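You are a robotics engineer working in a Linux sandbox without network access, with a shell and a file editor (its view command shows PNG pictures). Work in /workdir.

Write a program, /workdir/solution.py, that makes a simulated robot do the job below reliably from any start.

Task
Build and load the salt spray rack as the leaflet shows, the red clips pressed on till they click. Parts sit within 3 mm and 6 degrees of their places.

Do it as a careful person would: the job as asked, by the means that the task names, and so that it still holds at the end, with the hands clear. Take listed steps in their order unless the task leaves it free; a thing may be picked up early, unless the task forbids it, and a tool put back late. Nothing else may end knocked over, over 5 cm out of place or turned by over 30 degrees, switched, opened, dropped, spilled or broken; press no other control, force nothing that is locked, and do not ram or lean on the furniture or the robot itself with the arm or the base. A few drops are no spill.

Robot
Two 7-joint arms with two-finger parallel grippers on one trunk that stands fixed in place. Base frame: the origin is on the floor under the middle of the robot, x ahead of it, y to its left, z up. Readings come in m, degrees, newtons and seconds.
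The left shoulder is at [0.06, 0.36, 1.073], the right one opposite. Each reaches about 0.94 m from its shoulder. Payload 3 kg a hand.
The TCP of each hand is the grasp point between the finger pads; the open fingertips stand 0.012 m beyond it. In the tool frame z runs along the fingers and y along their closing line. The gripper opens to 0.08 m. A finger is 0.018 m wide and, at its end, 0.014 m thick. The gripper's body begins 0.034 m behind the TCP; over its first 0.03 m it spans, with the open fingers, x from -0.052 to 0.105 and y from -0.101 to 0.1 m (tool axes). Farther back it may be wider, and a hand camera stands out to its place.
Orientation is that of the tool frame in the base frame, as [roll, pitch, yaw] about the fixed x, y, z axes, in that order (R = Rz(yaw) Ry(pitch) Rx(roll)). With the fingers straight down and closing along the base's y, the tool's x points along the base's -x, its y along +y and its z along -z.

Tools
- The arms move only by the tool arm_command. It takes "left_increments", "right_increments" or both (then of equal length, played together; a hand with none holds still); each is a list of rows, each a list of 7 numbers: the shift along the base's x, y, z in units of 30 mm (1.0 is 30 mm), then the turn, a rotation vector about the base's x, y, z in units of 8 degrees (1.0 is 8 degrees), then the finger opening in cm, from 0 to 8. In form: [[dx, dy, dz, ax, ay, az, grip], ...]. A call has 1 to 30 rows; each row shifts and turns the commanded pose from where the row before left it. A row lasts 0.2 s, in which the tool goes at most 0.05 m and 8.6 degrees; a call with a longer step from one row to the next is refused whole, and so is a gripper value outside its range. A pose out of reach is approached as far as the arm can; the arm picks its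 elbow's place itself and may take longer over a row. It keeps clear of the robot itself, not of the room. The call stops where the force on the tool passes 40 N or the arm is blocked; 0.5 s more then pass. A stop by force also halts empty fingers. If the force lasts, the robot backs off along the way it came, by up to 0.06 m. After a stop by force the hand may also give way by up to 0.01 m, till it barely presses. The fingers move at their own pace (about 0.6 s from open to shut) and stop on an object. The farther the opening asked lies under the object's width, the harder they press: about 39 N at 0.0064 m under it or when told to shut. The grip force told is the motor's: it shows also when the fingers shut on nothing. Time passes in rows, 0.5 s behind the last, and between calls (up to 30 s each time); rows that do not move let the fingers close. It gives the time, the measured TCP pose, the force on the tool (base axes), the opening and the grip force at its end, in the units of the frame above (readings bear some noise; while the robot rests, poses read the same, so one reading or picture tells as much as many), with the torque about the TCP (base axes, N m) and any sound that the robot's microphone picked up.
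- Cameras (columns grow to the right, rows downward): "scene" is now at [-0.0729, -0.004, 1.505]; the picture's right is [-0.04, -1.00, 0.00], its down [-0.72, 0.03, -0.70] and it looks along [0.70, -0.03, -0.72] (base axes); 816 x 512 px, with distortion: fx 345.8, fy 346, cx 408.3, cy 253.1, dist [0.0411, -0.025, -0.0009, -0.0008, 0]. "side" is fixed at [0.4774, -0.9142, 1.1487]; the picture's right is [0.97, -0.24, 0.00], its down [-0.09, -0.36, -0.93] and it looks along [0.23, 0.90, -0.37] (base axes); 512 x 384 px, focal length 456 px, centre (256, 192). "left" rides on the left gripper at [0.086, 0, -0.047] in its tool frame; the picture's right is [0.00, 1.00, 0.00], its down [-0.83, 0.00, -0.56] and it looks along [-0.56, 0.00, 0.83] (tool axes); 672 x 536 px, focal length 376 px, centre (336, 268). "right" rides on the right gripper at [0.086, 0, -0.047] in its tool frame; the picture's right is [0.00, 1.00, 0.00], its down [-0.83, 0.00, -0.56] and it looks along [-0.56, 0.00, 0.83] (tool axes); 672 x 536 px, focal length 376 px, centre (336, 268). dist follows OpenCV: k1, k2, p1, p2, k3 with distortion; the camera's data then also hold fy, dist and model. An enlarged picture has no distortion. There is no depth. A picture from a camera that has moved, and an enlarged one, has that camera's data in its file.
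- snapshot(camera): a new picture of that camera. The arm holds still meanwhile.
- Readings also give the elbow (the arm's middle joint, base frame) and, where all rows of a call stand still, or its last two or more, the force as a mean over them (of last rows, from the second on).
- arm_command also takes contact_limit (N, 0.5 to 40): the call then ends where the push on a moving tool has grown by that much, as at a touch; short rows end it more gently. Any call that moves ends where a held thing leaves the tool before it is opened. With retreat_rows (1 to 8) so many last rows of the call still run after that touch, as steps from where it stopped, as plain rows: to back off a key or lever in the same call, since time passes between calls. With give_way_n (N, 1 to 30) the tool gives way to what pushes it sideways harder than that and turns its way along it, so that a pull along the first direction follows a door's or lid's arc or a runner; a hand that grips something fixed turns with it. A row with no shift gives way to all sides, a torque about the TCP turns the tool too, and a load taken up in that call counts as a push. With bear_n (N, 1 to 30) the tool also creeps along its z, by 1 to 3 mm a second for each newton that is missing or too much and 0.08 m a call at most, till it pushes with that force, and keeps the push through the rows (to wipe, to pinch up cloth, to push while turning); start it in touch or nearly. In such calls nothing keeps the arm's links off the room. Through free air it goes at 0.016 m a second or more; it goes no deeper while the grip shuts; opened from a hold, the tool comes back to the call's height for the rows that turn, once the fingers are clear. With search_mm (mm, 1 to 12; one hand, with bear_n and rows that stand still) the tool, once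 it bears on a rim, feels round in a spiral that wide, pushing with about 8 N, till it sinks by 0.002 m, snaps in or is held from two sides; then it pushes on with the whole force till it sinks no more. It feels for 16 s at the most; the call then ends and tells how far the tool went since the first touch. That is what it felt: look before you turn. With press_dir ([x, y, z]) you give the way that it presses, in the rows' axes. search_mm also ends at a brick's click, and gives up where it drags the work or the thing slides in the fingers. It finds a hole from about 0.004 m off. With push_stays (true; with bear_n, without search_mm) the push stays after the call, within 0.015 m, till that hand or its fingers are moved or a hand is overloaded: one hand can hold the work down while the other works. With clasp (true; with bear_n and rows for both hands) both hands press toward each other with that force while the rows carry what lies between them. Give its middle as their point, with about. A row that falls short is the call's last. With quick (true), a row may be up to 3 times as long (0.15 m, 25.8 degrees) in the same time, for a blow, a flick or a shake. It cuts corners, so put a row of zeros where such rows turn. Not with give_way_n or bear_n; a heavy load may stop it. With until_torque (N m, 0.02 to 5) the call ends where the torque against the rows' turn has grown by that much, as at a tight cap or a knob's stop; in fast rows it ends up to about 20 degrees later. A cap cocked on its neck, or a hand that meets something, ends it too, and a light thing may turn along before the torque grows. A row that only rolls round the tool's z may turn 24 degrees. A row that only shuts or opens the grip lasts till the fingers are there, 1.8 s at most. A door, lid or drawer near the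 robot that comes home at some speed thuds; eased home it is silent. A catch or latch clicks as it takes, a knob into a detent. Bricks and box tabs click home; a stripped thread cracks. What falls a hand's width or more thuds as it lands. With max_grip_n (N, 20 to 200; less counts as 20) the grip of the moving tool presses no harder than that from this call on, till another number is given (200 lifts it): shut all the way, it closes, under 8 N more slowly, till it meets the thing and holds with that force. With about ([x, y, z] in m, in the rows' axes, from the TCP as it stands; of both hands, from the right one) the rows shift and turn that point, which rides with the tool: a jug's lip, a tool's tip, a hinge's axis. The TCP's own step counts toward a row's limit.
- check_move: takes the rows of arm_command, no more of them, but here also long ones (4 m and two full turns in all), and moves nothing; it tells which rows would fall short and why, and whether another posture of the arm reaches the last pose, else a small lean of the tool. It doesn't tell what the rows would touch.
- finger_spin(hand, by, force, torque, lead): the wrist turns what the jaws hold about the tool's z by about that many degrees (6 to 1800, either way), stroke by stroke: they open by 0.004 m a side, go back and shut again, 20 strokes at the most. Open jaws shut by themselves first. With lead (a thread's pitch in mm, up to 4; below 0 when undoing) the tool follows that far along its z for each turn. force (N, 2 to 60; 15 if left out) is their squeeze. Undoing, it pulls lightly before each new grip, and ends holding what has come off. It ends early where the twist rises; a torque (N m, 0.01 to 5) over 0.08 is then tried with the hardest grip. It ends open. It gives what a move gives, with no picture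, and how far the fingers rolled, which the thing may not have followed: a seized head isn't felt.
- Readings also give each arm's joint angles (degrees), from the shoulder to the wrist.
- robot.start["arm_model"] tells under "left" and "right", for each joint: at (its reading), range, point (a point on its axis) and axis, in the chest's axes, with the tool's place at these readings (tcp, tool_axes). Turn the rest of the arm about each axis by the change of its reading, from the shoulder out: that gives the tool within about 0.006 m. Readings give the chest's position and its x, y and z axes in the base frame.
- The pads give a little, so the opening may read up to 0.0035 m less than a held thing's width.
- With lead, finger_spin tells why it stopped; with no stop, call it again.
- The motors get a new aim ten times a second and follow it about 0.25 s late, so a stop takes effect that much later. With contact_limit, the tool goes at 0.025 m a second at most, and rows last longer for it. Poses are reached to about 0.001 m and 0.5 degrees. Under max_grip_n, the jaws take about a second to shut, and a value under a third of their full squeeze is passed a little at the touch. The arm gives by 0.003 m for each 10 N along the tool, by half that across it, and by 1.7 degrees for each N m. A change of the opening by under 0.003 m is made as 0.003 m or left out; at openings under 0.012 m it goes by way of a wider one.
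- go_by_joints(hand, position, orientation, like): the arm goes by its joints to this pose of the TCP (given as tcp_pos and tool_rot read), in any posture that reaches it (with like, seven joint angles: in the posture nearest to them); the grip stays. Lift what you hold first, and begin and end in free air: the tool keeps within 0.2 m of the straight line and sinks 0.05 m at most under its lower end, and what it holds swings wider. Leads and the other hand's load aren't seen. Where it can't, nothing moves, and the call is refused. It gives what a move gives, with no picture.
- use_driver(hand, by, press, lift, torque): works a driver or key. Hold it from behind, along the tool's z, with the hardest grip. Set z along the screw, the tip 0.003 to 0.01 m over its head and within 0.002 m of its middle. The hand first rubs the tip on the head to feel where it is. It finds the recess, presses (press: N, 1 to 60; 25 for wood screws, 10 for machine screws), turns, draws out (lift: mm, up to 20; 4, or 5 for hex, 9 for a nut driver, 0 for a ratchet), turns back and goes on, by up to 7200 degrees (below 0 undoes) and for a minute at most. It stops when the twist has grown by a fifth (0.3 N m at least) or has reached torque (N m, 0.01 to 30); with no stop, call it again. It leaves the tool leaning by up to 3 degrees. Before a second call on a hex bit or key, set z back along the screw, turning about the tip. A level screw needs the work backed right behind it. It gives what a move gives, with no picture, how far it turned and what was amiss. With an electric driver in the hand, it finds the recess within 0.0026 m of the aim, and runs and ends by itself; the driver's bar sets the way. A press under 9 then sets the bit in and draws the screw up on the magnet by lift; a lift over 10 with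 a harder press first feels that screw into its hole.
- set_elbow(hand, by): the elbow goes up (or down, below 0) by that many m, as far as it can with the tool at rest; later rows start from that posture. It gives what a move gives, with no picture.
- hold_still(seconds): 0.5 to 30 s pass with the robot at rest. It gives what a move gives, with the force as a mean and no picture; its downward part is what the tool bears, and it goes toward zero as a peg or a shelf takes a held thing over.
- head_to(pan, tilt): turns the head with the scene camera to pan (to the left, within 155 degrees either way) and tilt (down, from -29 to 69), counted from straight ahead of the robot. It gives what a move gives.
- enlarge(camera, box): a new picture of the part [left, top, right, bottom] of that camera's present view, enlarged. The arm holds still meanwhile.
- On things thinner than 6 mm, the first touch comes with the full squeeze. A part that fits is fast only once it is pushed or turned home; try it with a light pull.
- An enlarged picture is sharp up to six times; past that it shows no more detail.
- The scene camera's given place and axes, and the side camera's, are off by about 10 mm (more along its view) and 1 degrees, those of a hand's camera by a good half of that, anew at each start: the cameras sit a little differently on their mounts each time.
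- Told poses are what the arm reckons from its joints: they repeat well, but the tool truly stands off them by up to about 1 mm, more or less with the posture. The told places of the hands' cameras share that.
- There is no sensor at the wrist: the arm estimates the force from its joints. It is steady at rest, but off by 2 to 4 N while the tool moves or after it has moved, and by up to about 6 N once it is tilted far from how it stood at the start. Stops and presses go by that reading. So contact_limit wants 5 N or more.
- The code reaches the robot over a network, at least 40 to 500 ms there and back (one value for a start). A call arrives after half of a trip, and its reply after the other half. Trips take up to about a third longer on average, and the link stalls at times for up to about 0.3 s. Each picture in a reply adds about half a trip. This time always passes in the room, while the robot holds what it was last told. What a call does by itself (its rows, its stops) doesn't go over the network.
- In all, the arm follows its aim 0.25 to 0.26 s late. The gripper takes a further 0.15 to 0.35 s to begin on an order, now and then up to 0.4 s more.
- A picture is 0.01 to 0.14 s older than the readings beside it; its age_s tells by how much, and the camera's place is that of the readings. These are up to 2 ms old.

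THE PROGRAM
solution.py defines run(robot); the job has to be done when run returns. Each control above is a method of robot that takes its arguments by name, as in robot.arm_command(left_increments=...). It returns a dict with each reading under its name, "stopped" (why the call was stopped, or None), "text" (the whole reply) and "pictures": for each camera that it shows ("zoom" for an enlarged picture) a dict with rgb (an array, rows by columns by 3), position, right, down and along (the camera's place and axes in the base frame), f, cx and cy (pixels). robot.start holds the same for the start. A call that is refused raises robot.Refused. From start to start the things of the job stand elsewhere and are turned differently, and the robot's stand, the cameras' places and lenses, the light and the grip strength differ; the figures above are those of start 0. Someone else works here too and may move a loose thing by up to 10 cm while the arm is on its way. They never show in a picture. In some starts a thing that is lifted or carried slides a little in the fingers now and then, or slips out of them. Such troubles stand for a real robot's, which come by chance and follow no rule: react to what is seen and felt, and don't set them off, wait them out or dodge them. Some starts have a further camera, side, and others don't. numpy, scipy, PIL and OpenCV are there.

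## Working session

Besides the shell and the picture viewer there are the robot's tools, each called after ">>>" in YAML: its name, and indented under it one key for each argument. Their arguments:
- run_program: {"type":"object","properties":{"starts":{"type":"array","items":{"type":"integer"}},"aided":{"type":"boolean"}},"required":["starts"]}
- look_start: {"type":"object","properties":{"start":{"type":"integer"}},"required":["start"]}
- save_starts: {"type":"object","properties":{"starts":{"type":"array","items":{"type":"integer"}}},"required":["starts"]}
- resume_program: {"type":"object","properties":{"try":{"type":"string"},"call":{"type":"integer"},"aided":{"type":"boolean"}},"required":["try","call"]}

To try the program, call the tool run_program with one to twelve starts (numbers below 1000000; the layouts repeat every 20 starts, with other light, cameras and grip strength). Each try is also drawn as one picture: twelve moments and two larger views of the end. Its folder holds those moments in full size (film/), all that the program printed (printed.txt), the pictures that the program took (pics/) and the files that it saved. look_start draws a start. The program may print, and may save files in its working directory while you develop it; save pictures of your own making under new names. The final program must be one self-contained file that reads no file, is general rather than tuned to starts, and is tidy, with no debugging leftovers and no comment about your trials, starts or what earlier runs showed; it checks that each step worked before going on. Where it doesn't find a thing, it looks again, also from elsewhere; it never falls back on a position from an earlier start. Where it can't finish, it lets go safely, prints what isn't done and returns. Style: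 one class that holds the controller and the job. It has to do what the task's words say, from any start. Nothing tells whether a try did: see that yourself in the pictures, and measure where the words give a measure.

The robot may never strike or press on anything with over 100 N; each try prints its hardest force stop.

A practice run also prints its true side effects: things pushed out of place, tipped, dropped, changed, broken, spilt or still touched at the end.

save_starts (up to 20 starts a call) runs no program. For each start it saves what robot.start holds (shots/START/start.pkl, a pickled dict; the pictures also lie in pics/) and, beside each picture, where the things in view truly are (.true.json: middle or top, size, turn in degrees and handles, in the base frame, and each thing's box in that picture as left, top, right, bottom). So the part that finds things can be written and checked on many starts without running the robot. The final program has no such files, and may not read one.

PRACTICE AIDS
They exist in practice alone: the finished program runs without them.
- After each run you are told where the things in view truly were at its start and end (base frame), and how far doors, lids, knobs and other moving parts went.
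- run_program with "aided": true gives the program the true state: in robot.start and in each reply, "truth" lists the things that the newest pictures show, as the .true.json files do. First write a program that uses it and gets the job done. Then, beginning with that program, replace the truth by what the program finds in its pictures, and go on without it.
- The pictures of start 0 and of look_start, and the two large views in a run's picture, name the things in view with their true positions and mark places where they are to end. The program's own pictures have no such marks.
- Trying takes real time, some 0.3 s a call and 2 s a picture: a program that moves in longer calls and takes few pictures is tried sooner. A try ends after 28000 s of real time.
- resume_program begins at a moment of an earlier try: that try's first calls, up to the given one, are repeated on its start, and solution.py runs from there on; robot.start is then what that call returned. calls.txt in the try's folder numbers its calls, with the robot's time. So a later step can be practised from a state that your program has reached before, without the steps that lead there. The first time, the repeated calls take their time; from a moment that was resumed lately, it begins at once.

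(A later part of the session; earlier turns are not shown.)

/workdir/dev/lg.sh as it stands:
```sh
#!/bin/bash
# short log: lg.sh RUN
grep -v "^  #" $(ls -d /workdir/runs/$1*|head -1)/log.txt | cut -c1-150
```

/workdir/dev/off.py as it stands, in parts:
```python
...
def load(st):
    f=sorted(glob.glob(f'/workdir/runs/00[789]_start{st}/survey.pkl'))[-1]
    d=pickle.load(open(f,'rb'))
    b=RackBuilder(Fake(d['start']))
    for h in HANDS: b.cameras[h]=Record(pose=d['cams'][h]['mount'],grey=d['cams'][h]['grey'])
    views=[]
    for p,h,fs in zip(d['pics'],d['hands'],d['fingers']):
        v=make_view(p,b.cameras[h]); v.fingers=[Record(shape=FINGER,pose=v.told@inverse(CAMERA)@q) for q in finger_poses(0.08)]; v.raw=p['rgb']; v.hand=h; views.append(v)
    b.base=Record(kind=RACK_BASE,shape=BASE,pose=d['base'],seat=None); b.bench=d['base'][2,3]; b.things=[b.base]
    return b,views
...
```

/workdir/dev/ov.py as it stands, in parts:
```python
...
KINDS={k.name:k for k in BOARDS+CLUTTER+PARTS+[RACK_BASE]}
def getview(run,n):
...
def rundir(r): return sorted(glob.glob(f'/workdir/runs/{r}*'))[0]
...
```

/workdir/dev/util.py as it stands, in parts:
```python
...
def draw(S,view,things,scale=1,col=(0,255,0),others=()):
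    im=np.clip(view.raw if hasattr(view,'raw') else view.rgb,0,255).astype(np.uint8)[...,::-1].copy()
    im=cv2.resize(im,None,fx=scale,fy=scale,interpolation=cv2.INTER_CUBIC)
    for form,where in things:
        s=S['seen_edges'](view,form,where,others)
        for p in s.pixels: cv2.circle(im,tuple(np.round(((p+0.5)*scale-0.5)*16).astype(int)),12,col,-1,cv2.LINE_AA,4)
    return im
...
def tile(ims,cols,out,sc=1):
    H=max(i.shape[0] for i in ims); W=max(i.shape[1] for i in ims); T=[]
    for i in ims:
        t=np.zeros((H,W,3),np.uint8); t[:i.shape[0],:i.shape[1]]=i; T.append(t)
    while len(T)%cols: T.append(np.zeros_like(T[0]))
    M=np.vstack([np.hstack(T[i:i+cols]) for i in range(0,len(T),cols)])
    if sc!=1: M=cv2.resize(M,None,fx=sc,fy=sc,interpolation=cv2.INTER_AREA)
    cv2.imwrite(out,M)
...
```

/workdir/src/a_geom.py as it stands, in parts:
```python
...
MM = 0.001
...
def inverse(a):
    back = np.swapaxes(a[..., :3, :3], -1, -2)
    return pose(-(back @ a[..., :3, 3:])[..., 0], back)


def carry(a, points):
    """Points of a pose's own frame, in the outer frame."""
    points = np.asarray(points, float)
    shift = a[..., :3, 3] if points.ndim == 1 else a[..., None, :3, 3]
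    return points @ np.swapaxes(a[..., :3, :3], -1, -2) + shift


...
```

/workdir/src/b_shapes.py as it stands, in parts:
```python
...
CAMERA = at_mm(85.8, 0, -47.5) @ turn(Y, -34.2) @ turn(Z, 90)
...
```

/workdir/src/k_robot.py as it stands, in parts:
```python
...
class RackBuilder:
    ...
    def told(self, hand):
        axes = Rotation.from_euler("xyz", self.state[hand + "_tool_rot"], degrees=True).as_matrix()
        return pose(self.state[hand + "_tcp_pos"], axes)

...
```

```bash
cd /workdir; sed -n 330,570p src/k_robot.py; ls; ls runs* 2>/dev/null | head -30
```

```text
    def hot_spots(self, evidence, step, apart):
        """Yields the places over the bench where the views agree best on a colour, outside known things."""
        cells = np.moveaxis(np.mgrid[-0.33:0.27:step, -0.66:0.66:step, 0.006:0.1:1.4 * step], 0, -1)
        grid = carry(self.base.pose, cells)
        heat = heat_map(evidence, grid)
        while heat.max() > 0.002:
            spot = grid.reshape(-1, 3)[heat.argmax()]
            known = gaps(spot, self.things, 0.01) < 3 * MM and step < 0.01
            heat[norm((grid - spot) * (1, 1, known)) < (0.012 if known else apart)] = 0
            if not known:
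                yield spot

    def candidates(self, kind, views):
        """Yields scored poses for a missing part: from the boards' places for it, then from the pictures."""
        if not self.missing(kind):
            return
        evidence = [clues(v, kind.colour, [t for t in self.things if t.kind.blocks_view], 1) for v in views]
        guesses = [t.pose @ home for k, board, home in HOMES for t in self.things if k is kind and t.shape is board]
        if len(kind.twins) > 4:
            floor = np.moveaxis(np.mgrid[-0.33:0.27:0.003, -0.66:0.66:0.003, 0:0.009:0.008], 0, -1)
            guesses = standing_guesses(evidence, kind.shape, carry(self.base.pose, floor))
        spots = islice(self.hot_spots(evidence, 0.006, 0.022), 14)
        for spot, guess in chain(((g[:3, 3], g) for g in guesses), ((s, None) for s in spots)):
            near = [c for c in evidence
                    if in_frame(c.view, project(c.view, spot)[0]) and norm(c.view.camera[:3, 3] - spot) < 0.55]
            if guess is None:
                guess = best_guess(near, kind, spot, self.bench, self.random)
            where, share = polish([c.view for c in near], kind, guess, self.things)
            if self.is_free(kind, where):
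                yield share + min(likeness(near, kind.shape, where[None])[0][0] - 0.4, 0), where
            if not self.missing(kind):
                return

    # -- Close looks ----------------------------------------------------------------------------

    def confirm(self, hand, thing):
        """Measures a part from the hand over it, and forgets it if it is not there."""
        view, others = self.look(hand, carry(thing.pose, thing.shape.corners)), self.others(thing)
        where, share = fit([view], thing.shape, thing.pose, 3 * MM, others, errors((2, 2, 0.7), (1.5, 1.5, 4)),
                           pose(middle_of(thing)))
        self.note("confirm", thing, view, where, share)
        if share < 0.45:
            self.forget(thing, thing.pose[:3, 3])
            raise Setback(f"the {thing.kind.name} is not where it was")
        thing.pose = where

    def measure_held(self, view):
        """Measures how the held part sits between the pads."""
        held, others = self.held, self.others()
        tool, form = self.tool(held.hand), held.thing.shape
        pads = tool @ PAD
        slips = [np.eye(4)] + [pose(a * d * 6 * MM) for a in (X, Z) for d in (-1, 1)] + list(turn(Y, [-9, 9]))
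        fits = [fit([view], form, pads @ slip @ inverse(PAD) @ held.pose, 4 * MM, others,
                    errors((3, 0.5, 3), (1, 6, 1)), pads) for slip in slips]
        where, share = max(fits, key=lambda f: f[1] + 0.03 * (f is fits[0]))
        self.note("held", held.thing, view, where, share, tool @ held.pose)
        held.pose = inverse(tool) @ where
        return share

    def measure_rack(self, view, extra):
        """Measures the base again, and moves along all that sits on it."""
        seated = [t for t in self.things if t.seat is not None]
        where, share = fit([view], BASE, self.base.pose, 3 * MM, self.others(self.base) + extra,
                           errors((1.5, 1.5, 0.5), (0.15, 0.15, 0.5)))
        self.note("base", self.base, view, where, share)
        change = where @ inverse(self.base.pose)
        for thing in [self.base] + seated:
            thing.pose = change @ thing.pose

    def hosts(self, kind, seat):
        points = carry(self.base.pose @ seat, kind.shape.edges.at)
        return [t for t in self.of_kind(kind.host) if t.seat is not None and gaps(points, [t], 0.01).min() < 4 * MM]

    def seat_pose(self, kind, seat):
        """Where a seat truly is: it goes along with the parts that it is in."""
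        where, shifts = self.base.pose @ seat, []
        for host in self.hosts(kind, seat):
            meant = self.base.pose @ host.seat
            mouth = carry(inverse(meant) @ where, kind.depth * Z).clip(host.shape.low, host.shape.high)
            shifts.append((carry(host.pose, mouth) - carry(meant, mouth)) * (1, 1, 0))
        return pose(np.mean(shifts, 0)) @ where if shifts else where

    def measure_seat(self, hand, seat):
        """Measures the held part and the rack under it in one picture."""
        kind, view = self.held.thing.kind, self.look(hand)
        self.measure_held(view)
        held = [Record(shape=kind.shape, pose=self.tool(hand) @ self.held.pose)]
        self.measure_rack(view, held)
        for host in self.hosts(kind, seat):
            where, share = fit([view], host.shape, host.pose, 2 * MM, self.others(host) + held,
                               errors((0.5, 0.5, 0.2), (0.3, 0.3, 0.3)))
            self.note("host", host, view, where, share)
            host.pose = where

    def sits(self, thing, seat, views):
        """Measures a part at its seat, and tells whether it is in place."""
        meant = self.base.pose @ seat
        where, share = fit(views, thing.shape, meant, 4 * MM, self.others(thing), errors((1, 1, 5), (3, 3, 5)))
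        self.note("sits", thing, views[0], where, share, meant)
        thing.pose = where
        off = between(meant, where)
        apart = norm(middle_of(thing) - carry(meant, (thing.shape.low + thing.shape.high) / 2))
        return share > 0.4 and apart < 2.3 * MM and norm(off[3:]) < 5 * DEG

    def note(self, *args):
        pass

    # -- Moving parts ---------------------------------------------------------------------------

    def take(self, move):
        """Grips a part as planned and lifts it."""
        hand, thing, kind = move.hand, move.thing, move.thing.kind
        grip = inverse(thing.pose) @ move.tool
        top = carry(thing.pose, kind.shape.corners)[:, 2].max()
        rise = max(0.03, top + 0.015 - carry(move.tool, finger_points(move.opening))[:, 2].min())
        self.travel(hand, raised(move.tool, rise), move.opening)
        self.confirm(hand, thing)
        goal = thing.pose @ grip
        self.drive(hand, self.line(self.tool(hand), raised(goal, rise - 8 * MM), 0.01)
                   + self.line(raised(goal, rise - 8 * MM), goal, 4 * MM) + [goal], contact_limit=7)
        if norm(between(self.tool(hand), goal)[:3]) > 2.5 * MM:
            self.forget(thing, thing.pose[:3, 3])
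            raise Setback(f"the fingers met something beside the {kind.name}")
        self.set_jaws(hand, 0, max_grip_n=kind.squeeze)
        width = kind.grips.widths[move.grip]
        if not width - 4.5 * MM < self.opening(hand) < width + 3.5 * MM:
            self.set_jaws(hand, move.opening)
            self.forget(thing, thing.pose[:3, 3])
            raise Setback(f"the fingers did not close well on the {kind.name}")
        self.held = Record(hand=hand, thing=thing, width=width,
                           pose=squared(inverse(self.tool(hand)) @ thing.pose, kind.twins[move.twin] @ kind.grips.tools[move.grip]))
        thing.seat, start = None, self.tool(hand)
        clear = raised(start, 0.05)
        if not self.drive(hand, self.line(start, raised(start, 0.02), 5 * MM) + self.line(raised(start, 0.02), clear, 0.015) + [clear] * 2):
            raise Setback(f"the {kind.name} did not come up")
        self.measure_held(self.look(hand))

    def put(self, seat):
        """Puts the held part into a seat, or else down on its way there."""
        held, kind = self.held, self.held.thing.kind
        move = plan_putting(self.arms, self.others(), self.base.pose, held, None if seat is None else self.seat_pose(kind, seat))
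        self.note("put", move)
        if move is None:
            raise Stuck(f"there is no place to put the {kind.name} down")
        (self.insert if move.seated else self.park)(move, seat)

    def let_go(self, opening, axis=Z):
        """Opens the fingers and draws them off the part."""
        hand, thing = self.held.hand, self.held.thing
        thing.pose, self.held = self.tool(hand) @ self.held.pose, None
        self.set_jaws(hand, opening)
        tool = self.tool(hand)
        top = carry(thing.pose, thing.shape.corners)[:, 2].max()
        rise = max(0.03, top + 0.015 - carry(tool, finger_points(opening))[:, 2].min())
        self.slide(hand, raised(tool, rise, axis), 0.012)

    def park(self, move, _):
        held, hand = self.held, self.held.hand
        where = move.tool @ held.pose
        self.travel(hand, raised(move.tool, 0.015))
        self.measure_held(self.look(hand))
        self.slide(hand, where @ inverse(held.pose), 2.5 * MM, contact_limit=6)
        self.let_go(move.opening)

    def insert(self, move, seat):
        held, hand, thing, kind = self.held, self.held.hand, self.held.thing, self.held.thing.kind
        relation, axis = inverse(move.goal) @ move.tool @ held.pose, move.goal[:3, 2]
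        rise = kind.depth - move.lift + 0.01
        self.travel(hand, raised(move.tool, rise, axis))
        self.measure_seat(hand, seat)
        goal = self.seat_pose(kind, seat) @ relation @ inverse(held.pose)
        over = raised(goal, rise - 6 * MM, axis)
        self.slide(hand, over, 2 * MM)
        self.slide(hand, goal, 2.5 * MM, contact_limit=10)
        short = -between(self.tool(hand), goal)[:3] @ axis
        self.note("inserted", short, between(self.tool(hand), goal))
        if kind is CLIPS and short < 6 * MM:
            self.press(hand, goal)
        elif short > 2.5 * MM:
            self.slide(hand, raised(goal, rise, axis), 5 * MM)
            raise Setback(f"the {kind.name} did not go in")
        self.let_go(move.opening, axis)
        view = self.look(hand)
        self.measure_rack(view, [])
        if self.sits(thing, seat, [view]):
            thing.seat = seat
        else:
            self.forget(thing, thing.pose[:3, 3])

    def press(self, hand, goal):
        self.slide(hand, raised(goal, -0.012), 1 * MM, contact_limit=30)
        self.slide(hand, goal, 2 * MM)

    def recover(self):
        """Lifts the working hand, and gives up a part that it has lost."""
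        hand = self.working
        if self.held and self.opening(hand) < self.held.width - 6 * MM:
            thing, self.held = self.held.thing, None
            self.forget(thing, self.tool(hand)[:3, 3])
        self.slide(hand, raised(self.tool(hand), 0.03), 0.01)

    # -- The job --------------------------------------------------------------------------------

    def choose(self, kind, seat):
        """Plans to take the handiest loose part of a kind."""
        if self.missing(kind):
            self.search(kind)
        loose = [t for t in self.of_kind(kind) if t.seat is None]
        moves = [plan_taking(self.arms, self.others(t), self.base.pose, t, self.seat_pose(kind, seat)) for t in loose]
        move = min(filter(None, moves), key=lambda m: m.cost, default=None)
        self.note("take", move)
        if move is None:
            raise Stuck(f"no {kind.name} can be taken" if loose else f"a {kind.name} is not to be found")
        return move

    def fill(self, kind, seat):
        for _ in range(10):
            if any(t.seat is seat for t in self.things):
                return
            try:
                if not self.held:
                    self.take(self.choose(kind, seat))
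                self.put(seat)
            except Setback as setback:
                self.note("setback", setback)
                self.recover()
        raise Stuck(f"a {kind.name} does not go into its place")

    def build(self):
        self.survey()
        for step in STEPS:
            for kind, seat in step:
                self.fill(kind, seat)
        self.withdraw(self.working)
dev
pics
runs
shots
solution.py
src
start0
tmp
002_start1
003_start1
004_start17
005_start17
006_start0
006_start1
007_start0
007_start1
008_start10
008_start2
008_start3
008_start4
008_start5
008_start6
008_start7
008_start8
008_start9
009_start11
009_start12
009_start13
009_start14
009_start15
009_start16
009_start17
009_start18
009_start19
010_start0
011_start0
```

```bash
cd /workdir; cat dev/util.py; cat tmp/cfg.json; dev/lg.sh 011 | head -120
```

```text
import json, cv2, numpy as np, glob, os, sys
def build(names=None):
    src=''.join(open(f).read() for f in sorted(glob.glob('/workdir/src/*.py')) if names is None or os.path.basename(f)[0] in names)
    return src
def loadpic(f):
    j=json.load(open(f[:-4]+'.json')); j['rgb']=cv2.imread(f)[...,::-1].copy(); return j
def draw(S,view,things,scale=1,col=(0,255,0),others=()):
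    im=np.clip(view.raw if hasattr(view,'raw') else view.rgb,0,255).astype(np.uint8)[...,::-1].copy()
    im=cv2.resize(im,None,fx=scale,fy=scale,interpolation=cv2.INTER_CUBIC)
    for form,where in things:
        s=S['seen_edges'](view,form,where,others)
        for p in s.pixels: cv2.circle(im,tuple(np.round(((p+0.5)*scale-0.5)*16).astype(int)),12,col,-1,cv2.LINE_AA,4)
    return im
def ortho(S,view,where,ex,ey,o,w,h,res=0.2,grid=10):
    """rectified picture of a plane of a shape's frame; mm"""
    xs=np.arange(-w/2,w/2,res)+res/2; ys=np.arange(-h/2,h/2,res)+res/2
    P=(np.array(o)+xs[None,:,None]*np.array(ex)+ys[:,None,None]*np.array(ey))/1000
    uv,_=S['project'](view,S['carry'](where,P.reshape(-1,3)))
    im=cv2.remap(np.ascontiguousarray(view.raw),uv.reshape(len(ys),len(xs),2).astype(np.float32),None,cv2.INTER_CUBIC)[...,::-1].copy()
    ov=im.copy(); ox=np.dot(o,ex); oy=np.dot(o,ey); sx=np.sum(ex); sy=np.sum(ey)
    if grid:
      for g in np.arange(-400,401,grid):
        u=int(round((g-ox+w/2)/res-0.5)); v=int(round((g-oy+h/2)/res-0.5))
        cv2.line(ov,(u,0),(u,im.shape[0]),(255,255,0),1); cv2.line(ov,(0,v),(im.shape[1],v),(255,255,0),1)
        cv2.putText(im,'%g'%(g*sx),(u+2,10),0,0.35,(0,0,255),1); cv2.putText(ov,'%g'%(g*sx),(u+2,10),0,0.35,(0,0,255),1)
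        cv2.putText(im,'%g'%(g*sy),(0,v-2),0,0.35,(0,0,255),1); cv2.putText(ov,'%g'%(g*sy),(0,v-2),0,0.35,(0,0,255),1)
    return cv2.addWeighted(im,0.65,ov,0.35,0)
def tile(ims,cols,out,sc=1):
    H=max(i.shape[0] for i in ims); W=max(i.shape[1] for i in ims); T=[]
    for i in ims:
        t=np.zeros((H,W,3),np.uint8); t[:i.shape[0],:i.shape[1]]=i; T.append(t)
    while len(T)%cols: T.append(np.zeros_like(T[0]))
    M=np.vstack([np.hstack(T[i:i+cols]) for i in range(0,len(T),cols)])
    if sc!=1: M=cv2.resize(M,None,fx=sc,fy=sc,interpolation=cv2.INTER_AREA)
    cv2.imwrite(out,M)
def tomo(S,views,where,fn,us,vs,ts,px=None):
    """fn(u,v,t)->points (mm), lines run along t; returns picture of summed edge power and peaks"""
    U,Vv,T=np.meshgrid(us,vs,ts,indexing='xy')
    P=np.stack(fn(U,Vv,T),-1)/1000; P2=np.stack(fn(U,Vv,T+0.01),-1)/1000
    acc=0
    for v in views:
        a,_=S['project'](v,S['carry'](where,P.reshape(-1,3))); b,_=S['project'](v,S['carry'](where,P2.reshape(-1,3)))
        d=S['unit'](b-a); a=a.reshape(-1,len(ts),2); d=d.reshape(-1,len(ts),2)
        s=np.concatenate([S['sample'](v.slant,a[i:i+30000]) for i in range(0,len(a),30000)]); nx,ny=d[...,1],-d[...,0]
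        p=np.sqrt(np.maximum(s[...,0]*(nx*nx-ny*ny)+s[...,1]*2*nx*ny,0)).mean(1).reshape(len(vs),len(us))
        from scipy import ndimage as nd
        acc=acc+np.clip(p/(nd.maximum_filter(p,9)+0.01),0,1)**3
    from scipy import ndimage as nd
    acc=acc/len(views)
    pk=np.argwhere((acc==nd.maximum_filter(acc,7))); pk=sorted(pk,key=lambda q:-acc[tuple(q)])[:14]
    print([(round(us[j],2).item(),round(vs[i],2).item(),round(float(acc[i,j]),2)) for i,j in pk])
    im=cv2.applyColorMap((acc/acc.max()*255).astype(np.uint8)[::-1],cv2.COLORMAP_INFERNO)
    k=px or 500/len(vs); im=cv2.resize(im,None,fx=k,fy=k,interpolation=cv2.INTER_LINEAR)
    for g in range(-200,200,5):
        u=int((g-us[0])/(us[1]-us[0])*k+k/2); w=im.shape[0]-int((g-vs[0])/(vs[1]-vs[0])*k+k/2)
        cv2.putText(im,str(g),(u,12),0,0.4,(255,255,255),1); cv2.line(im,(u,0),(u,20),(255,255,255)); cv2.putText(im,str(g),(0,w-2),0,0.4,(255,255,255),1); cv2.line(im,(0,w),(20,w),(255,255,255))
    return im
{"resume":"/workdir/runs/010_start0/ck89.pkl","force":true}
CHECKPOINT 89
TAKE right clip cost 23.2 lean 2 give [0 0] lift 0.0 open 19 at [0.668 0.104 0.762]
   confirm clip share 0.93 moved [0.3 1.  0.4] [-0.2 -2.4 -0. ]
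   held clip share 0.78 moved [-0.   0.2 -0.8] [-1.2  0.4  0.2]
PUT  park cost 23.2 lean 1 give [0 0] lift 0.0 open 19 at [ 0.583 -0.073  0.754]
   held clip share 0.78 moved [ 1.  -2.2  7.2] [8.  4.7 0.4]
TAKE left clip cost 16.4 lean 27 give [0 0] lift 0.0 open 19 at [ 0.556 -0.026  0.769]
   confirm clip share 0.50 moved [ 1.4 -3.9  1. ] [-1.3 -3.3 -0.4]
   held clip share 0.54 moved [-0.2  1.1 -7.6] [2.3 1.6 0.4]
PUT  park cost 15.0 lean 57 give [0 0] lift 0.0 open 19 at [ 0.57  -0.031  0.811]
   held clip share 0.81 moved [0.2 2.4 6.3] [-3.3 -0.3  0.6]
TAKE left clip cost 3.9 lean 45 give [0 0] lift 0.0 open 24 at [ 0.574 -0.017  0.786]
   confirm clip share 0.87 moved [0.4 0.2 0.4] [0.  0.1 1.2]
   held clip share 0.82 moved [-0.3  0.   0.9] [ 0.5 -0.  -0.1]
PUT  seat cost 2.2 lean 45 give [0 0] lift 0.0 open 24 at [ 0.767 -0.135  0.84 ]
   held clip share 0.84 moved [1.7 0.  0.3] [ 0.6 -0.5 -0.2]
   base base share 0.80 moved [ 0.2  0.9 -0.7] [ 0.1  0.  -0.1]
   host cheek share 0.92 moved [0.5 0.2 0.2] [ 0.1 -0.  -0.1]
   inserted short 2.1 miss [ 0.2 -0.1 -2.1] [-0.1  0.5  0.2]
   base base share 0.80 moved [ 0.8  0.  -0.3] [ 0.  -0.  -0.1]
   sits clip share 0.75 moved [ 0.1 -0.2  2.2] [ 0.6  0.8 -0.8]
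CHECKPOINT 128
TAKE left clip cost 23.5 lean 40 give [0 0] lift 0.6 open 19 at [0.86  0.242 0.763]
   confirm clip share 0.93 moved [-0.7 -0.3  0.7] [-0.1 -0.4  0.1]
   held clip share 0.91 moved [ 0.2  0.1 -0.1] [ 0.2  0.  -0. ]
PUT  park cost 15.9 lean 50 give [0 0] lift 0.0 open 19 at [0.621 0.067 0.811]
   held clip share 0.89 moved [-0.8 -0.4  0.2] [-0.4  0.4 -0.4]
TAKE right clip cost 4.2 lean 50 give [0 0] lift 0.0 open 24 at [0.606 0.064 0.786]
   confirm clip share 0.86 moved [1.  1.4 0. ] [0.1 0.1 0.6]
   held clip share 0.83 moved [-0.  -0.   0.7] [ 0.1 -0.3 -0.1]
PUT  seat cost 1.8 lean 40 give [0 0] lift 0.0 open 24 at [0.768 0.035 0.839]
   held clip share 0.83 moved [ 1.1 -0.1  0.2] [ 0.2 -0.5 -0.3]
   base base share 0.87 moved [-0.1  0.5 -0.3] [ 0.  0. -0.]
   host cheek share 0.92 moved [0.3 0.1 0.3] [-0.1  0.  -0. ]
   inserted short 2.3 miss [ 0.7 -0.4 -2.3] [-0.   0.3 -0.2]
   base base share 0.89 moved [ 0.3 -0.1 -0.1] [ 0. -0.  0.]
   sits clip share 0.77 moved [0.4 0.1 1.2] [0.2 0.6 0.3]
CHECKPOINT 157
TAKE right zinc bolt cost 1.3 lean 9 give [0 0] lift 0.0 open 26 at [ 0.769 -0.294  0.805]
   confirm zinc bolt share 0.90 moved [ 0.3  0.6 -0.9] [ 1.   0.2 -1. ]
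   held zinc bolt share 0.88 moved [0.4 0.  0.1] [ 0.1 -0.1  0.2]
PUT  seat cost 1.2 lean 10 give [0 0] lift 14.8 open 26 at [0.796 0.001 0.854]
   held zinc bolt share 0.88 moved [-1.3  0.4 -1.3] [ 0.8 -0.3 -0.2]
   base base share 0.80 moved [-1.1 -0.1  0.2] [-0.   0.1 -0. ]
   host bar share 0.95 moved [0.5 0.5 0.1] [0.2 0.1 0.2]
   inserted short -0.5 miss [ 0.1 -0.1  0.5] [-0.  -0.1 -0. ]
   base base share 0.77 moved [-0.2 -0.2  0.1] [-0.   0.1  0. ]
   sits zinc bolt share 0.77 moved [-0.3  0.4  0.7] [ 0.5  0.3 -4.2]
CHECKPOINT 171
TAKE right yellow bolt cost 0.3 lean 5 give [0 0] lift 0.0 open 26 at [ 0.622 -0.22   0.804]
   confirm yellow bolt share 0.89 moved [ 0.8  0.8 -0.4] [ 0.2 -1.   1.6]
   held yellow bolt share 0.89 moved [-0.1  0.3  0.1] [0.7 0.3 0.2]
PUT  seat cost 0.3 lean 5 give [0 0] lift 4.1 open 26 at [ 0.795 -0.049  0.842]
   held yellow bolt share 0.88 moved [ 0.7  0.8 -0.5] [ 0.  -0.3 -0.1]
   base base share 0.77 moved [0.3 0.1 0.3] [ 0.1 -0.1 -0.1]
   host bar share 0.91 moved [-0.4  0.1 -0.1] [-0.   0.1  0.4]
   inserted short -0.9 miss [-0.5 -0.   0.9] [ 0.1 -0.2 -0.2]
   base base share 0.83 moved [-0.1  0.2 -0. ] [ 0. -0.  0.]
   sits yellow bolt share 0.79 moved [ 0.7  0.2 -0.5] [ 0.4 -0.1  0.7]
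CHECKPOINT 184
TAKE right black bolt cost 0.2 lean 1 give [0 0] lift 0.0 open 26 at [ 0.666 -0.277  0.803]
   confirm black bolt share 0.90 moved [ 0.8  0.4 -0.8] [-0.  -0.5  0.6]
   held black bolt share 0.82 moved [ 0.2 -0.7 -0. ] [0.2 0.6 0. ]
PUT  seat cost 0.2 lean 1 give [0 0] lift 3.9 open 26 at [ 0.794 -0.097  0.842]
   held black bolt share 0.88 moved [ 0.6 -1.  -0.5] [-0.3 -0.   0.1]
   base base share 0.78 moved [ 0.2 -0.1 -0.1] [ 0.  -0.   0.2]
   host bar share 0.90 moved [-0.4 -0.6  0. ] [-0.   0.  -0.4]
   inserted short 40.3 miss [ -0.3   0.2 -40.3] [ 0.   0.1 -0.2]
SETBACK #195 the black bolt did not go in
PUT  seat cost 0.2 lean 1 give [0 0] lift 3.5 open 26 at [ 0.793 -0.097  0.842]
   held black bolt share 0.89 moved [ 0.1 -0.1 -0.1] [0.2 0.1 0. ]
   base base share 0.80 moved [ 0.3  0.  -0. ] [ 0. -0.  0.]
   host bar share 0.88 moved [ 0.1 -0.1 -0. ] [-0.1  0.  -0. ]
   inserted short 40.5 miss [  0.2   0.2 -40.5] [ 0.  -0.1 -0.2]
SETBACK #201 the black bolt did not go in
PUT  seat cost 0.2 lean 1 give [0 0] lift 3.5 open 26 at [ 0.794 -0.097  0.842]
   held black bolt share 0.89 moved [-0. -0. -0.] [0.  0.1 0.1]
   base base share 0.78 moved [-0.1  0.1 -0.1] [ 0. -0.  0.]
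   host bar share 0.89 moved [-0.   0.1 -0.1] [-0.  0. -0.]
   inserted short 40.5 miss [ -0.5  -0.2 -40.5] [-0.  -0.1 -0.3]
SETBACK #207 the black bolt did not go in
PUT  seat cost 0.2 lean 1 give [0 0] lift 3.5 open 26 at [ 0.793 -0.097  0.842]
   held black bolt share 0.87 moved [-0.  0.  0.] [-0.  0.  0.]
   base base share 0.79 moved [-0.3 -0.2  0.1] [ 0. -0. -0.]
   host bar share 0.91 moved [ 0.3  0.1 -0. ] [-0.1  0.  -0. ]
   inserted short 40.5 miss [  0.   -0.1 -40.5] [-0.1  0.1 -0. ]
SETBACK #213 the black bolt did not go in
PUT  seat cost 0.2 lean 1 give [0 0] lift 3.6 open 26 at [ 0.793 -0.097  0.842]
   held black bolt share 0.89 moved [-0.   0.1  0. ] [-0.  0.  0.]
   base base share 0.80 moved [ 0.4  0.1 -0. ] [ 0. -0. -0.]
   host bar share 0.89 moved [ 0.  0. -0.] [-0.1  0.  -0. ]
   inserted short 40.3 miss [  0.2  -0.9 -40.3] [-0.1  0.1 -0.1]
SETBACK #219 the black bolt did not go in
PUT  seat cost 0.2 lean 1 give [0 0] lift 3.7 open 26 at [ 0.794 -0.097  0.842]
   held black bolt share 0.90 moved [-0.1  0.   0.1] [-0.1  0.1  0.1]
   base base share 0.79 moved [-0.2 -0.2  0.1] [ 0. -0.  0.]
   host bar share 0.91 moved [ 0.2  0.1 -0. ] [-0.  0. -0.]
   inserted short 40.2 miss [  0.2  -0.6 -40.2] [0.1 0.  0.2]
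SETBACK #225 the black bolt did not go in
PUT  seat cost 0.2 lean 1 give [0 0] lift 3.8 open 26 at [ 0.794 -0.097  0.842]
   held black bolt share 0.90 moved [-0. -0.  0.] [0.  0.1 0. ]
   base base share 0.79 moved [-0.1  0.3  0. ] [-0.  0.  0.]
   host bar share 0.90 moved [-0.  0. -0.] [-0.1  0.  -0. ]
   inserted short 39.9 miss [ -0.3  -0.6 -39.9] [0.  0.  0.1]
SETBACK #231 the black bolt did not go in
PUT  seat cost 0.2 lean 1 give [0 0] lift 3.9 open 26 at [ 0.794 -0.097  0.842]
   held black bolt share 0.88 moved [-0.  0.  0.] [ 0.  0. -0.]
   base base share 0.78 moved [ 0.1 -0.2  0. ] [ 0. -0. -0.]
   host bar share 0.91 moved [ 0.1  0.1 -0. ] [-0.1  0.   0. ]
   inserted short 39.8 miss [  0.1  -0.1 -39.8] [-0.3 -0.1 -0.3]
SETBACK #237 the black bolt did not go in
PUT  seat cost 0.2 lean 1 give [0 0] lift 3.9 open 26 at [ 0.794 -0.097  0.842]
   held black bolt share 0.89 moved [-0.  0.  0.] [-0. -0.  0.]
   base base share 0.77 moved [0.1 0.  0. ] [ 0. -0. -0.]
   host bar share 0.92 moved [ 0.   0.1 -0. ] [0. 0. 0.]
   inserted short 39.8 miss [ -0.   -0.4 -39.8] [-0.3  0.  -0.3]
SETBACK #243 the black bolt did not go in
PUT  seat cost 0.2 lean 1 give [0 0] lift 3.9 open 26 at [ 0.794 -0.097  0.842]
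   held black bolt share 0.90 moved [-0.   0.1  0.1] [-0.1 -0.  -0. ]
   base base share 0.79 moved [ 0.  -0.1  0.1] [ 0. -0.  0.]
```

View /workdir/start0/pics/000_scene.png

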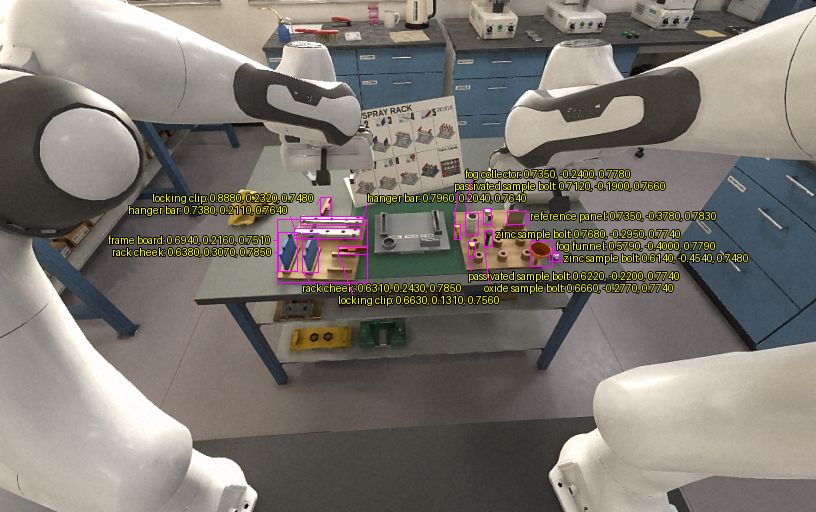

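```bash
cd /workdir/dev; sed -i 's/b.cameras\[h\]/b.lenses[h]/g' off.py; grep -n "#18[4-9]\|#19[0-9]" ../runs/011_start0/log.txt | cut -c1-200; ls ../runs/011_start0 | grep -c png; OMP_NUM_THREADS=1 python ov.py 011 192 198 179 165 2>&1 | tail -5
```

```text
152:  #184 look r off [ 0.6  0.8 -0.1] [0.1 0.  0. ]
157:  #185 507s arm_c r n=21  pos [0.6646, -0.278, 0.833] F [0.7, 0.1, -0.5] op 0.0262 gf 0.1 j [-112, -65, 110, 108, 70, 64, 29] |  
158:  #186 look r off [0.7 0.9 0.2] [-0.  0.  0.]
160:  #187 510s arm_c r n=8 {'contact_limit': 7} pos [0.6662, -0.277, 0.8018] F [0.9, 0.7, -0.4] op 0.0262 gf 0.0 j [-113, -67, 113, 107, 73, 62, 29] |  
161:  #188 512s arm_c r n=1 {'max_grip_n': 200} pos [0.6662, -0.2769, 0.8019] F [1.0, 1.0, -1.3] op 0.017 gf 39.4 j [-113, -67, 113, 107, 72, 62, 28] |  
162:  #189 514s arm_c r n=10  pos [0.6665, -0.2772, 0.8521] F [1.5, 0.7, -2.8] op 0.017 gf 38.9 j [-111, -64, 109, 109, 68, 65, 29] |  
163:  #190 look r off [ 0.3  0.7 -0.2] [-0.1 -0.   0. ]
166:  #191 519s arm_c r n=14  pos [0.7944, -0.0978, 0.8927] F [1.5, -0.6, -0.9] op 0.017 gf 39.1 j [-130, -74, 113, 56, 64, 80, 60] |  
167:  #192 look r off [0.4 0.8 0.1] [-0.   0.   0.1]
171:  #193 521s arm_c r n=4  pos [0.793, -0.098, 0.8878] F [0.8, 1.0, -0.3] op 0.017 gf 38.8 j [-129, -74, 114, 57, 64, 79, 59] |  
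172:  #194 523s arm_c r n=20 {'contact_limit': 10} pos [0.7932, -0.0983, 0.8824] F [1.6, 1.2, 0.2] op 0.017 gf 38.9 j [-129, -75, 114, 57, 64, 78, 59] | stopped in row 6 (right hand): the force on the
174:  #195 525s arm_c r n=4  pos [0.7923, -0.0983, 0.8929] F [2.1, 1.0, -1.3] op 0.017 gf 38.8 j [-130, -74, 113, 57, 64, 80, 60] |  
175:SETBACK #195 the black bolt did not go in
176:  #196 527s arm_c r n=5  pos [0.7924, -0.0985, 0.9229] F [-1.1, 0.6, -1.9] op 0.017 gf 38.8 j [-130, -72, 112, 56, 63, 82, 60] |  
178:  #197 529s arm_c r n=7  pos [0.7924, -0.0972, 0.8932] F [0.5, 1.7, 0.8] op 0.017 gf 38.4 j [-129, -74, 113, 57, 64, 79, 59] |  
179:  #198 look r off [0.9 0.7 0.2] [-0.  0.  0.]
183:  #199 532s arm_c r n=5  pos [0.7926, -0.0982, 0.8873] F [-0.6, 1.4, 0.2] op 0.017 gf 39.5 j [-129, -74, 113, 58, 64, 79, 59] |  
38
                    ~~~~~~~^^^^^^^^^^^^
  File "/workdir/dev/ov.py", line 5, in getview
    d=pickle.load(open(f'{run}/v{n}.pkl','rb')); rgb=cv2.imread(f'{run}/v{n}.png')[...,::-1].copy()
                  ~~~~^^^^^^^^^^^^^^^^^^^^^^^^
FileNotFoundError: [Errno 2] No such file or directory: '/workdir/runs/011_start0/v165.pkl'
```

```bash
cd /workdir/dev; ls ../runs/011_start0 | grep 'v.*png' | tr '\n' ' '; OMP_NUM_THREADS=1 python ov.py 011 192 198 179 190 2>&1 | tail -5
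```

```text
v104.png v108.png v110.png v115.png v119.png v121.png v128.png v131.png v135.png v137.png v144.png v148.png v150.png v157.png v159.png v163.png v166.png v171.png v173.png v177.png v179.png v184.png v186.png v190.png v192.png v198.png v204.png v210.png v216.png v222.png v228.png v234.png v240.png v246.png v92.png v96.png v98.png 
```

View /workdir/tmp/a.png

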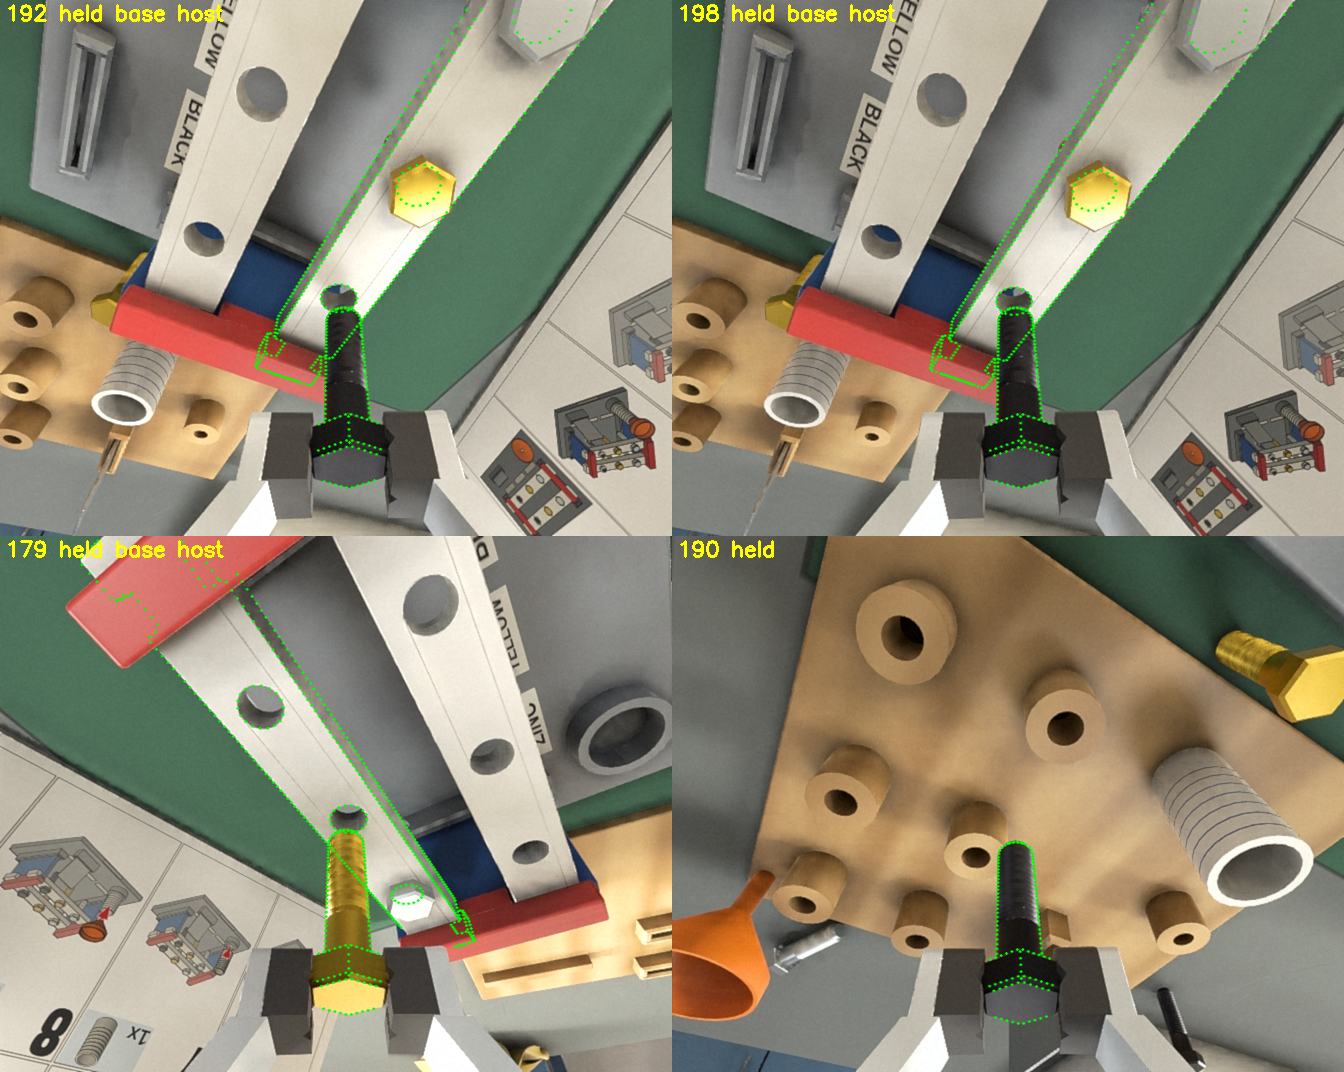

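```bash
cd /workdir/dev; cat > t19.py <<'E'
from ov import *
run=rundir('011'); ims=[]
for n in (163,166,177,179,190,192,198,204,246):
    v,d,things,fits=getview(run,n)
    tool=v.told@inverse(CAMERA)
    print(n,d['hand'],'off(tool frame)',np.round(d['offsets'][d['hand']][:3]@tool[:3,:3]*1000,1),'tool',np.round(tool[:3,3]*1000,1))
    for w,k,p in fits:
        if w=='held': print('   held tip',np.round(p[:3,3]*1000,1),'axis',np.round(p[:3,2],3),'in tool',np.round((inverse(tool)@p)[:3,3]*1000,1), 'head in tool',np.round(carry(inverse(tool)@p,Z*0.049)*1000,1))
        if w=='host': print('   holes',np.round(carry(p,np.array([(0,y,12) for y in(50,0,-50)])*MM)*1000,1).tolist())
        if w=='base': print('   base',np.round(p[:3,3]*1000,1))
    if n in(190,192,179):
        im=draw(S,v,[(KINDS[k].shape,p) for w,k,p in fits if w!='base'],scale=3)
        ims.append(im[750:1550,750:1300])
tile(ims,3,'/workdir/tmp/a.png')
print(d['lenses']['right']['pose'].round(4))
E
OMP_NUM_THREADS=1 python t19.py; tail -30 ../runs/011_start0/printed.txt | cut -c1-200; ls ../runs/011_start0 | grep -v '^v'
```

```text
163 right off(tool frame) [-0.7  1.2 -0.1] tool [ 768.5 -294.   854.1]
   held tip [ 769.1 -294.3  798.3] axis [-0.013  0.005  1.   ] in tool [-9.7  0.  54.9] head in tool [-1.1 -0.   6.7]
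166 right off(tool frame) [ 0.7 -1.   0.2] tool [7.952e+02 6.000e-01 8.941e+02]
   held tip [794.3   1.1 837. ] axis [-0.008 -0.009  1.   ] in tool [-11.1  -0.7  55.9] head in tool [-2.7 -0.1  7.7]
   base [740.4 -49.3 739.5]
   holes [[795.1, 1.3, 828.8], [795.1, -48.7, 828.8], [795.2, -98.7, 828.7]]
177 right off(tool frame) [-0.9  0.8 -0. ] tool [ 622.3 -219.3  853.4]
   held tip [ 622.5 -218.3  799. ] axis [-0.004 -0.019  1.   ] in tool [ 4.7  0.7 54.3] head in tool [0.5 0.1 5.4]
179 right off(tool frame) [-1.  -0.1  0.1] tool [795.5 -49.  893.1]
   held tip [796.4 -48.1 838.1] axis [-0.007 -0.001  1.   ] in tool [ 3.6  0.5 54.9] head in tool [-0.5 -0.   6. ]
   base [740.6 -49.4 740. ]
   holes [[794.6, 1.2, 829.2], [794.9, -48.8, 829.1], [795.2, -98.8, 829.1]]
190 right off(tool frame) [0.5 0.6 0.2] tool [ 666.8 -276.5  851.9]
   held tip [ 667.2 -278.2  798.1] axis [0.005 0.011 1.   ] in tool [-1.1 -0.4 53.9] head in tool [-1.3 -0.   4.9]
192 right off(tool frame) [ 0.5  0.8 -0.1] tool [794.8 -97.  892.8]
   held tip [796.4 -99.4 838.5] axis [-0.005  0.01   1.   ] in tool [-2.3 -0.4 54.4] head in tool [-2.3  0.1  5.4]
   base [740.7 -49.3 739.8]
   holes [[794.4, 0.8, 829.2], [794.5, -49.2, 829.1], [794.6, -99.2, 829.0]]
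198 right off(tool frame) [ 0.1  1.1 -0.2] tool [793.3 -96.5 893.4]
   held tip [794.9 -98.6 838.9] axis [-0.003 -0.001  1.   ] in tool [-2.4 -0.4 54.5] head in tool [-2.5  0.1  5.5]
   base [741.  -49.2 739.8]
   holes [[794.8, 0.7, 829.2], [794.9, -49.3, 829.1], [795.0, -99.3, 829.0]]
204 right off(tool frame) [ 0.4  1.1 -0. ] tool [793.5 -97.  893.1]
   held tip [795.  -99.  838.6] axis [-0.002 -0.002  1.   ] in tool [-2.4 -0.4 54.5] head in tool [-2.6  0.1  5.5]
   base [740.9 -49.1 739.7]
   holes [[794.6, 0.8, 829.1], [794.7, -49.2, 829.0], [794.9, -99.2, 828.9]]
246 right off(tool frame) [ 0.6  1.1 -0.1] tool [793.6 -97.3 893.8]
   held tip [795.3 -99.  839.5] axis [-0.008 -0.003  1.   ] in tool [-2.1 -0.6 54.2] head in tool [-2.3  0.1  5.2]
   base [740.9 -49.3 740. ]
   holes [[795.2, 0.9, 829.0], [795.3, -49.0, 829.1], [795.4, -99.0, 829.3]]
[[ 9.999e-01 -1.270e-02 -8.000e-03 -1.800e-03]
 [ 1.260e-02  9.999e-01 -6.000e-04 -1.900e-03]
 [ 8.000e-03  5.000e-04  1.000e+00  2.100e-03]
 [ 0.000e+00  0.000e+00  0.000e+00  1.000e+00]]
SETBACK #195 the black bolt did not go in
SETBACK #201 the black bolt did not go in
SETBACK #207 the black bolt did not go in
SETBACK #213 the black bolt did not go in
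SETBACK #219 the black bolt did not go in
SETBACK #225 the black bolt did not go in
SETBACK #231 the black bolt did not go in
SETBACK #237 the black bolt did not go in
SETBACK #243 the black bolt did not go in
SETBACK #249 the black bolt did not go in
STUCK a black bolt does not go into its place
seated 8 of 15, calls 250, sim 619 s, real 620 s
calls.txt
ck128.pkl
ck157.pkl
ck171.pkl
ck184.pkl
ck89.pkl
film
film.png
log.txt
pics
printed.txt
solution.py
```

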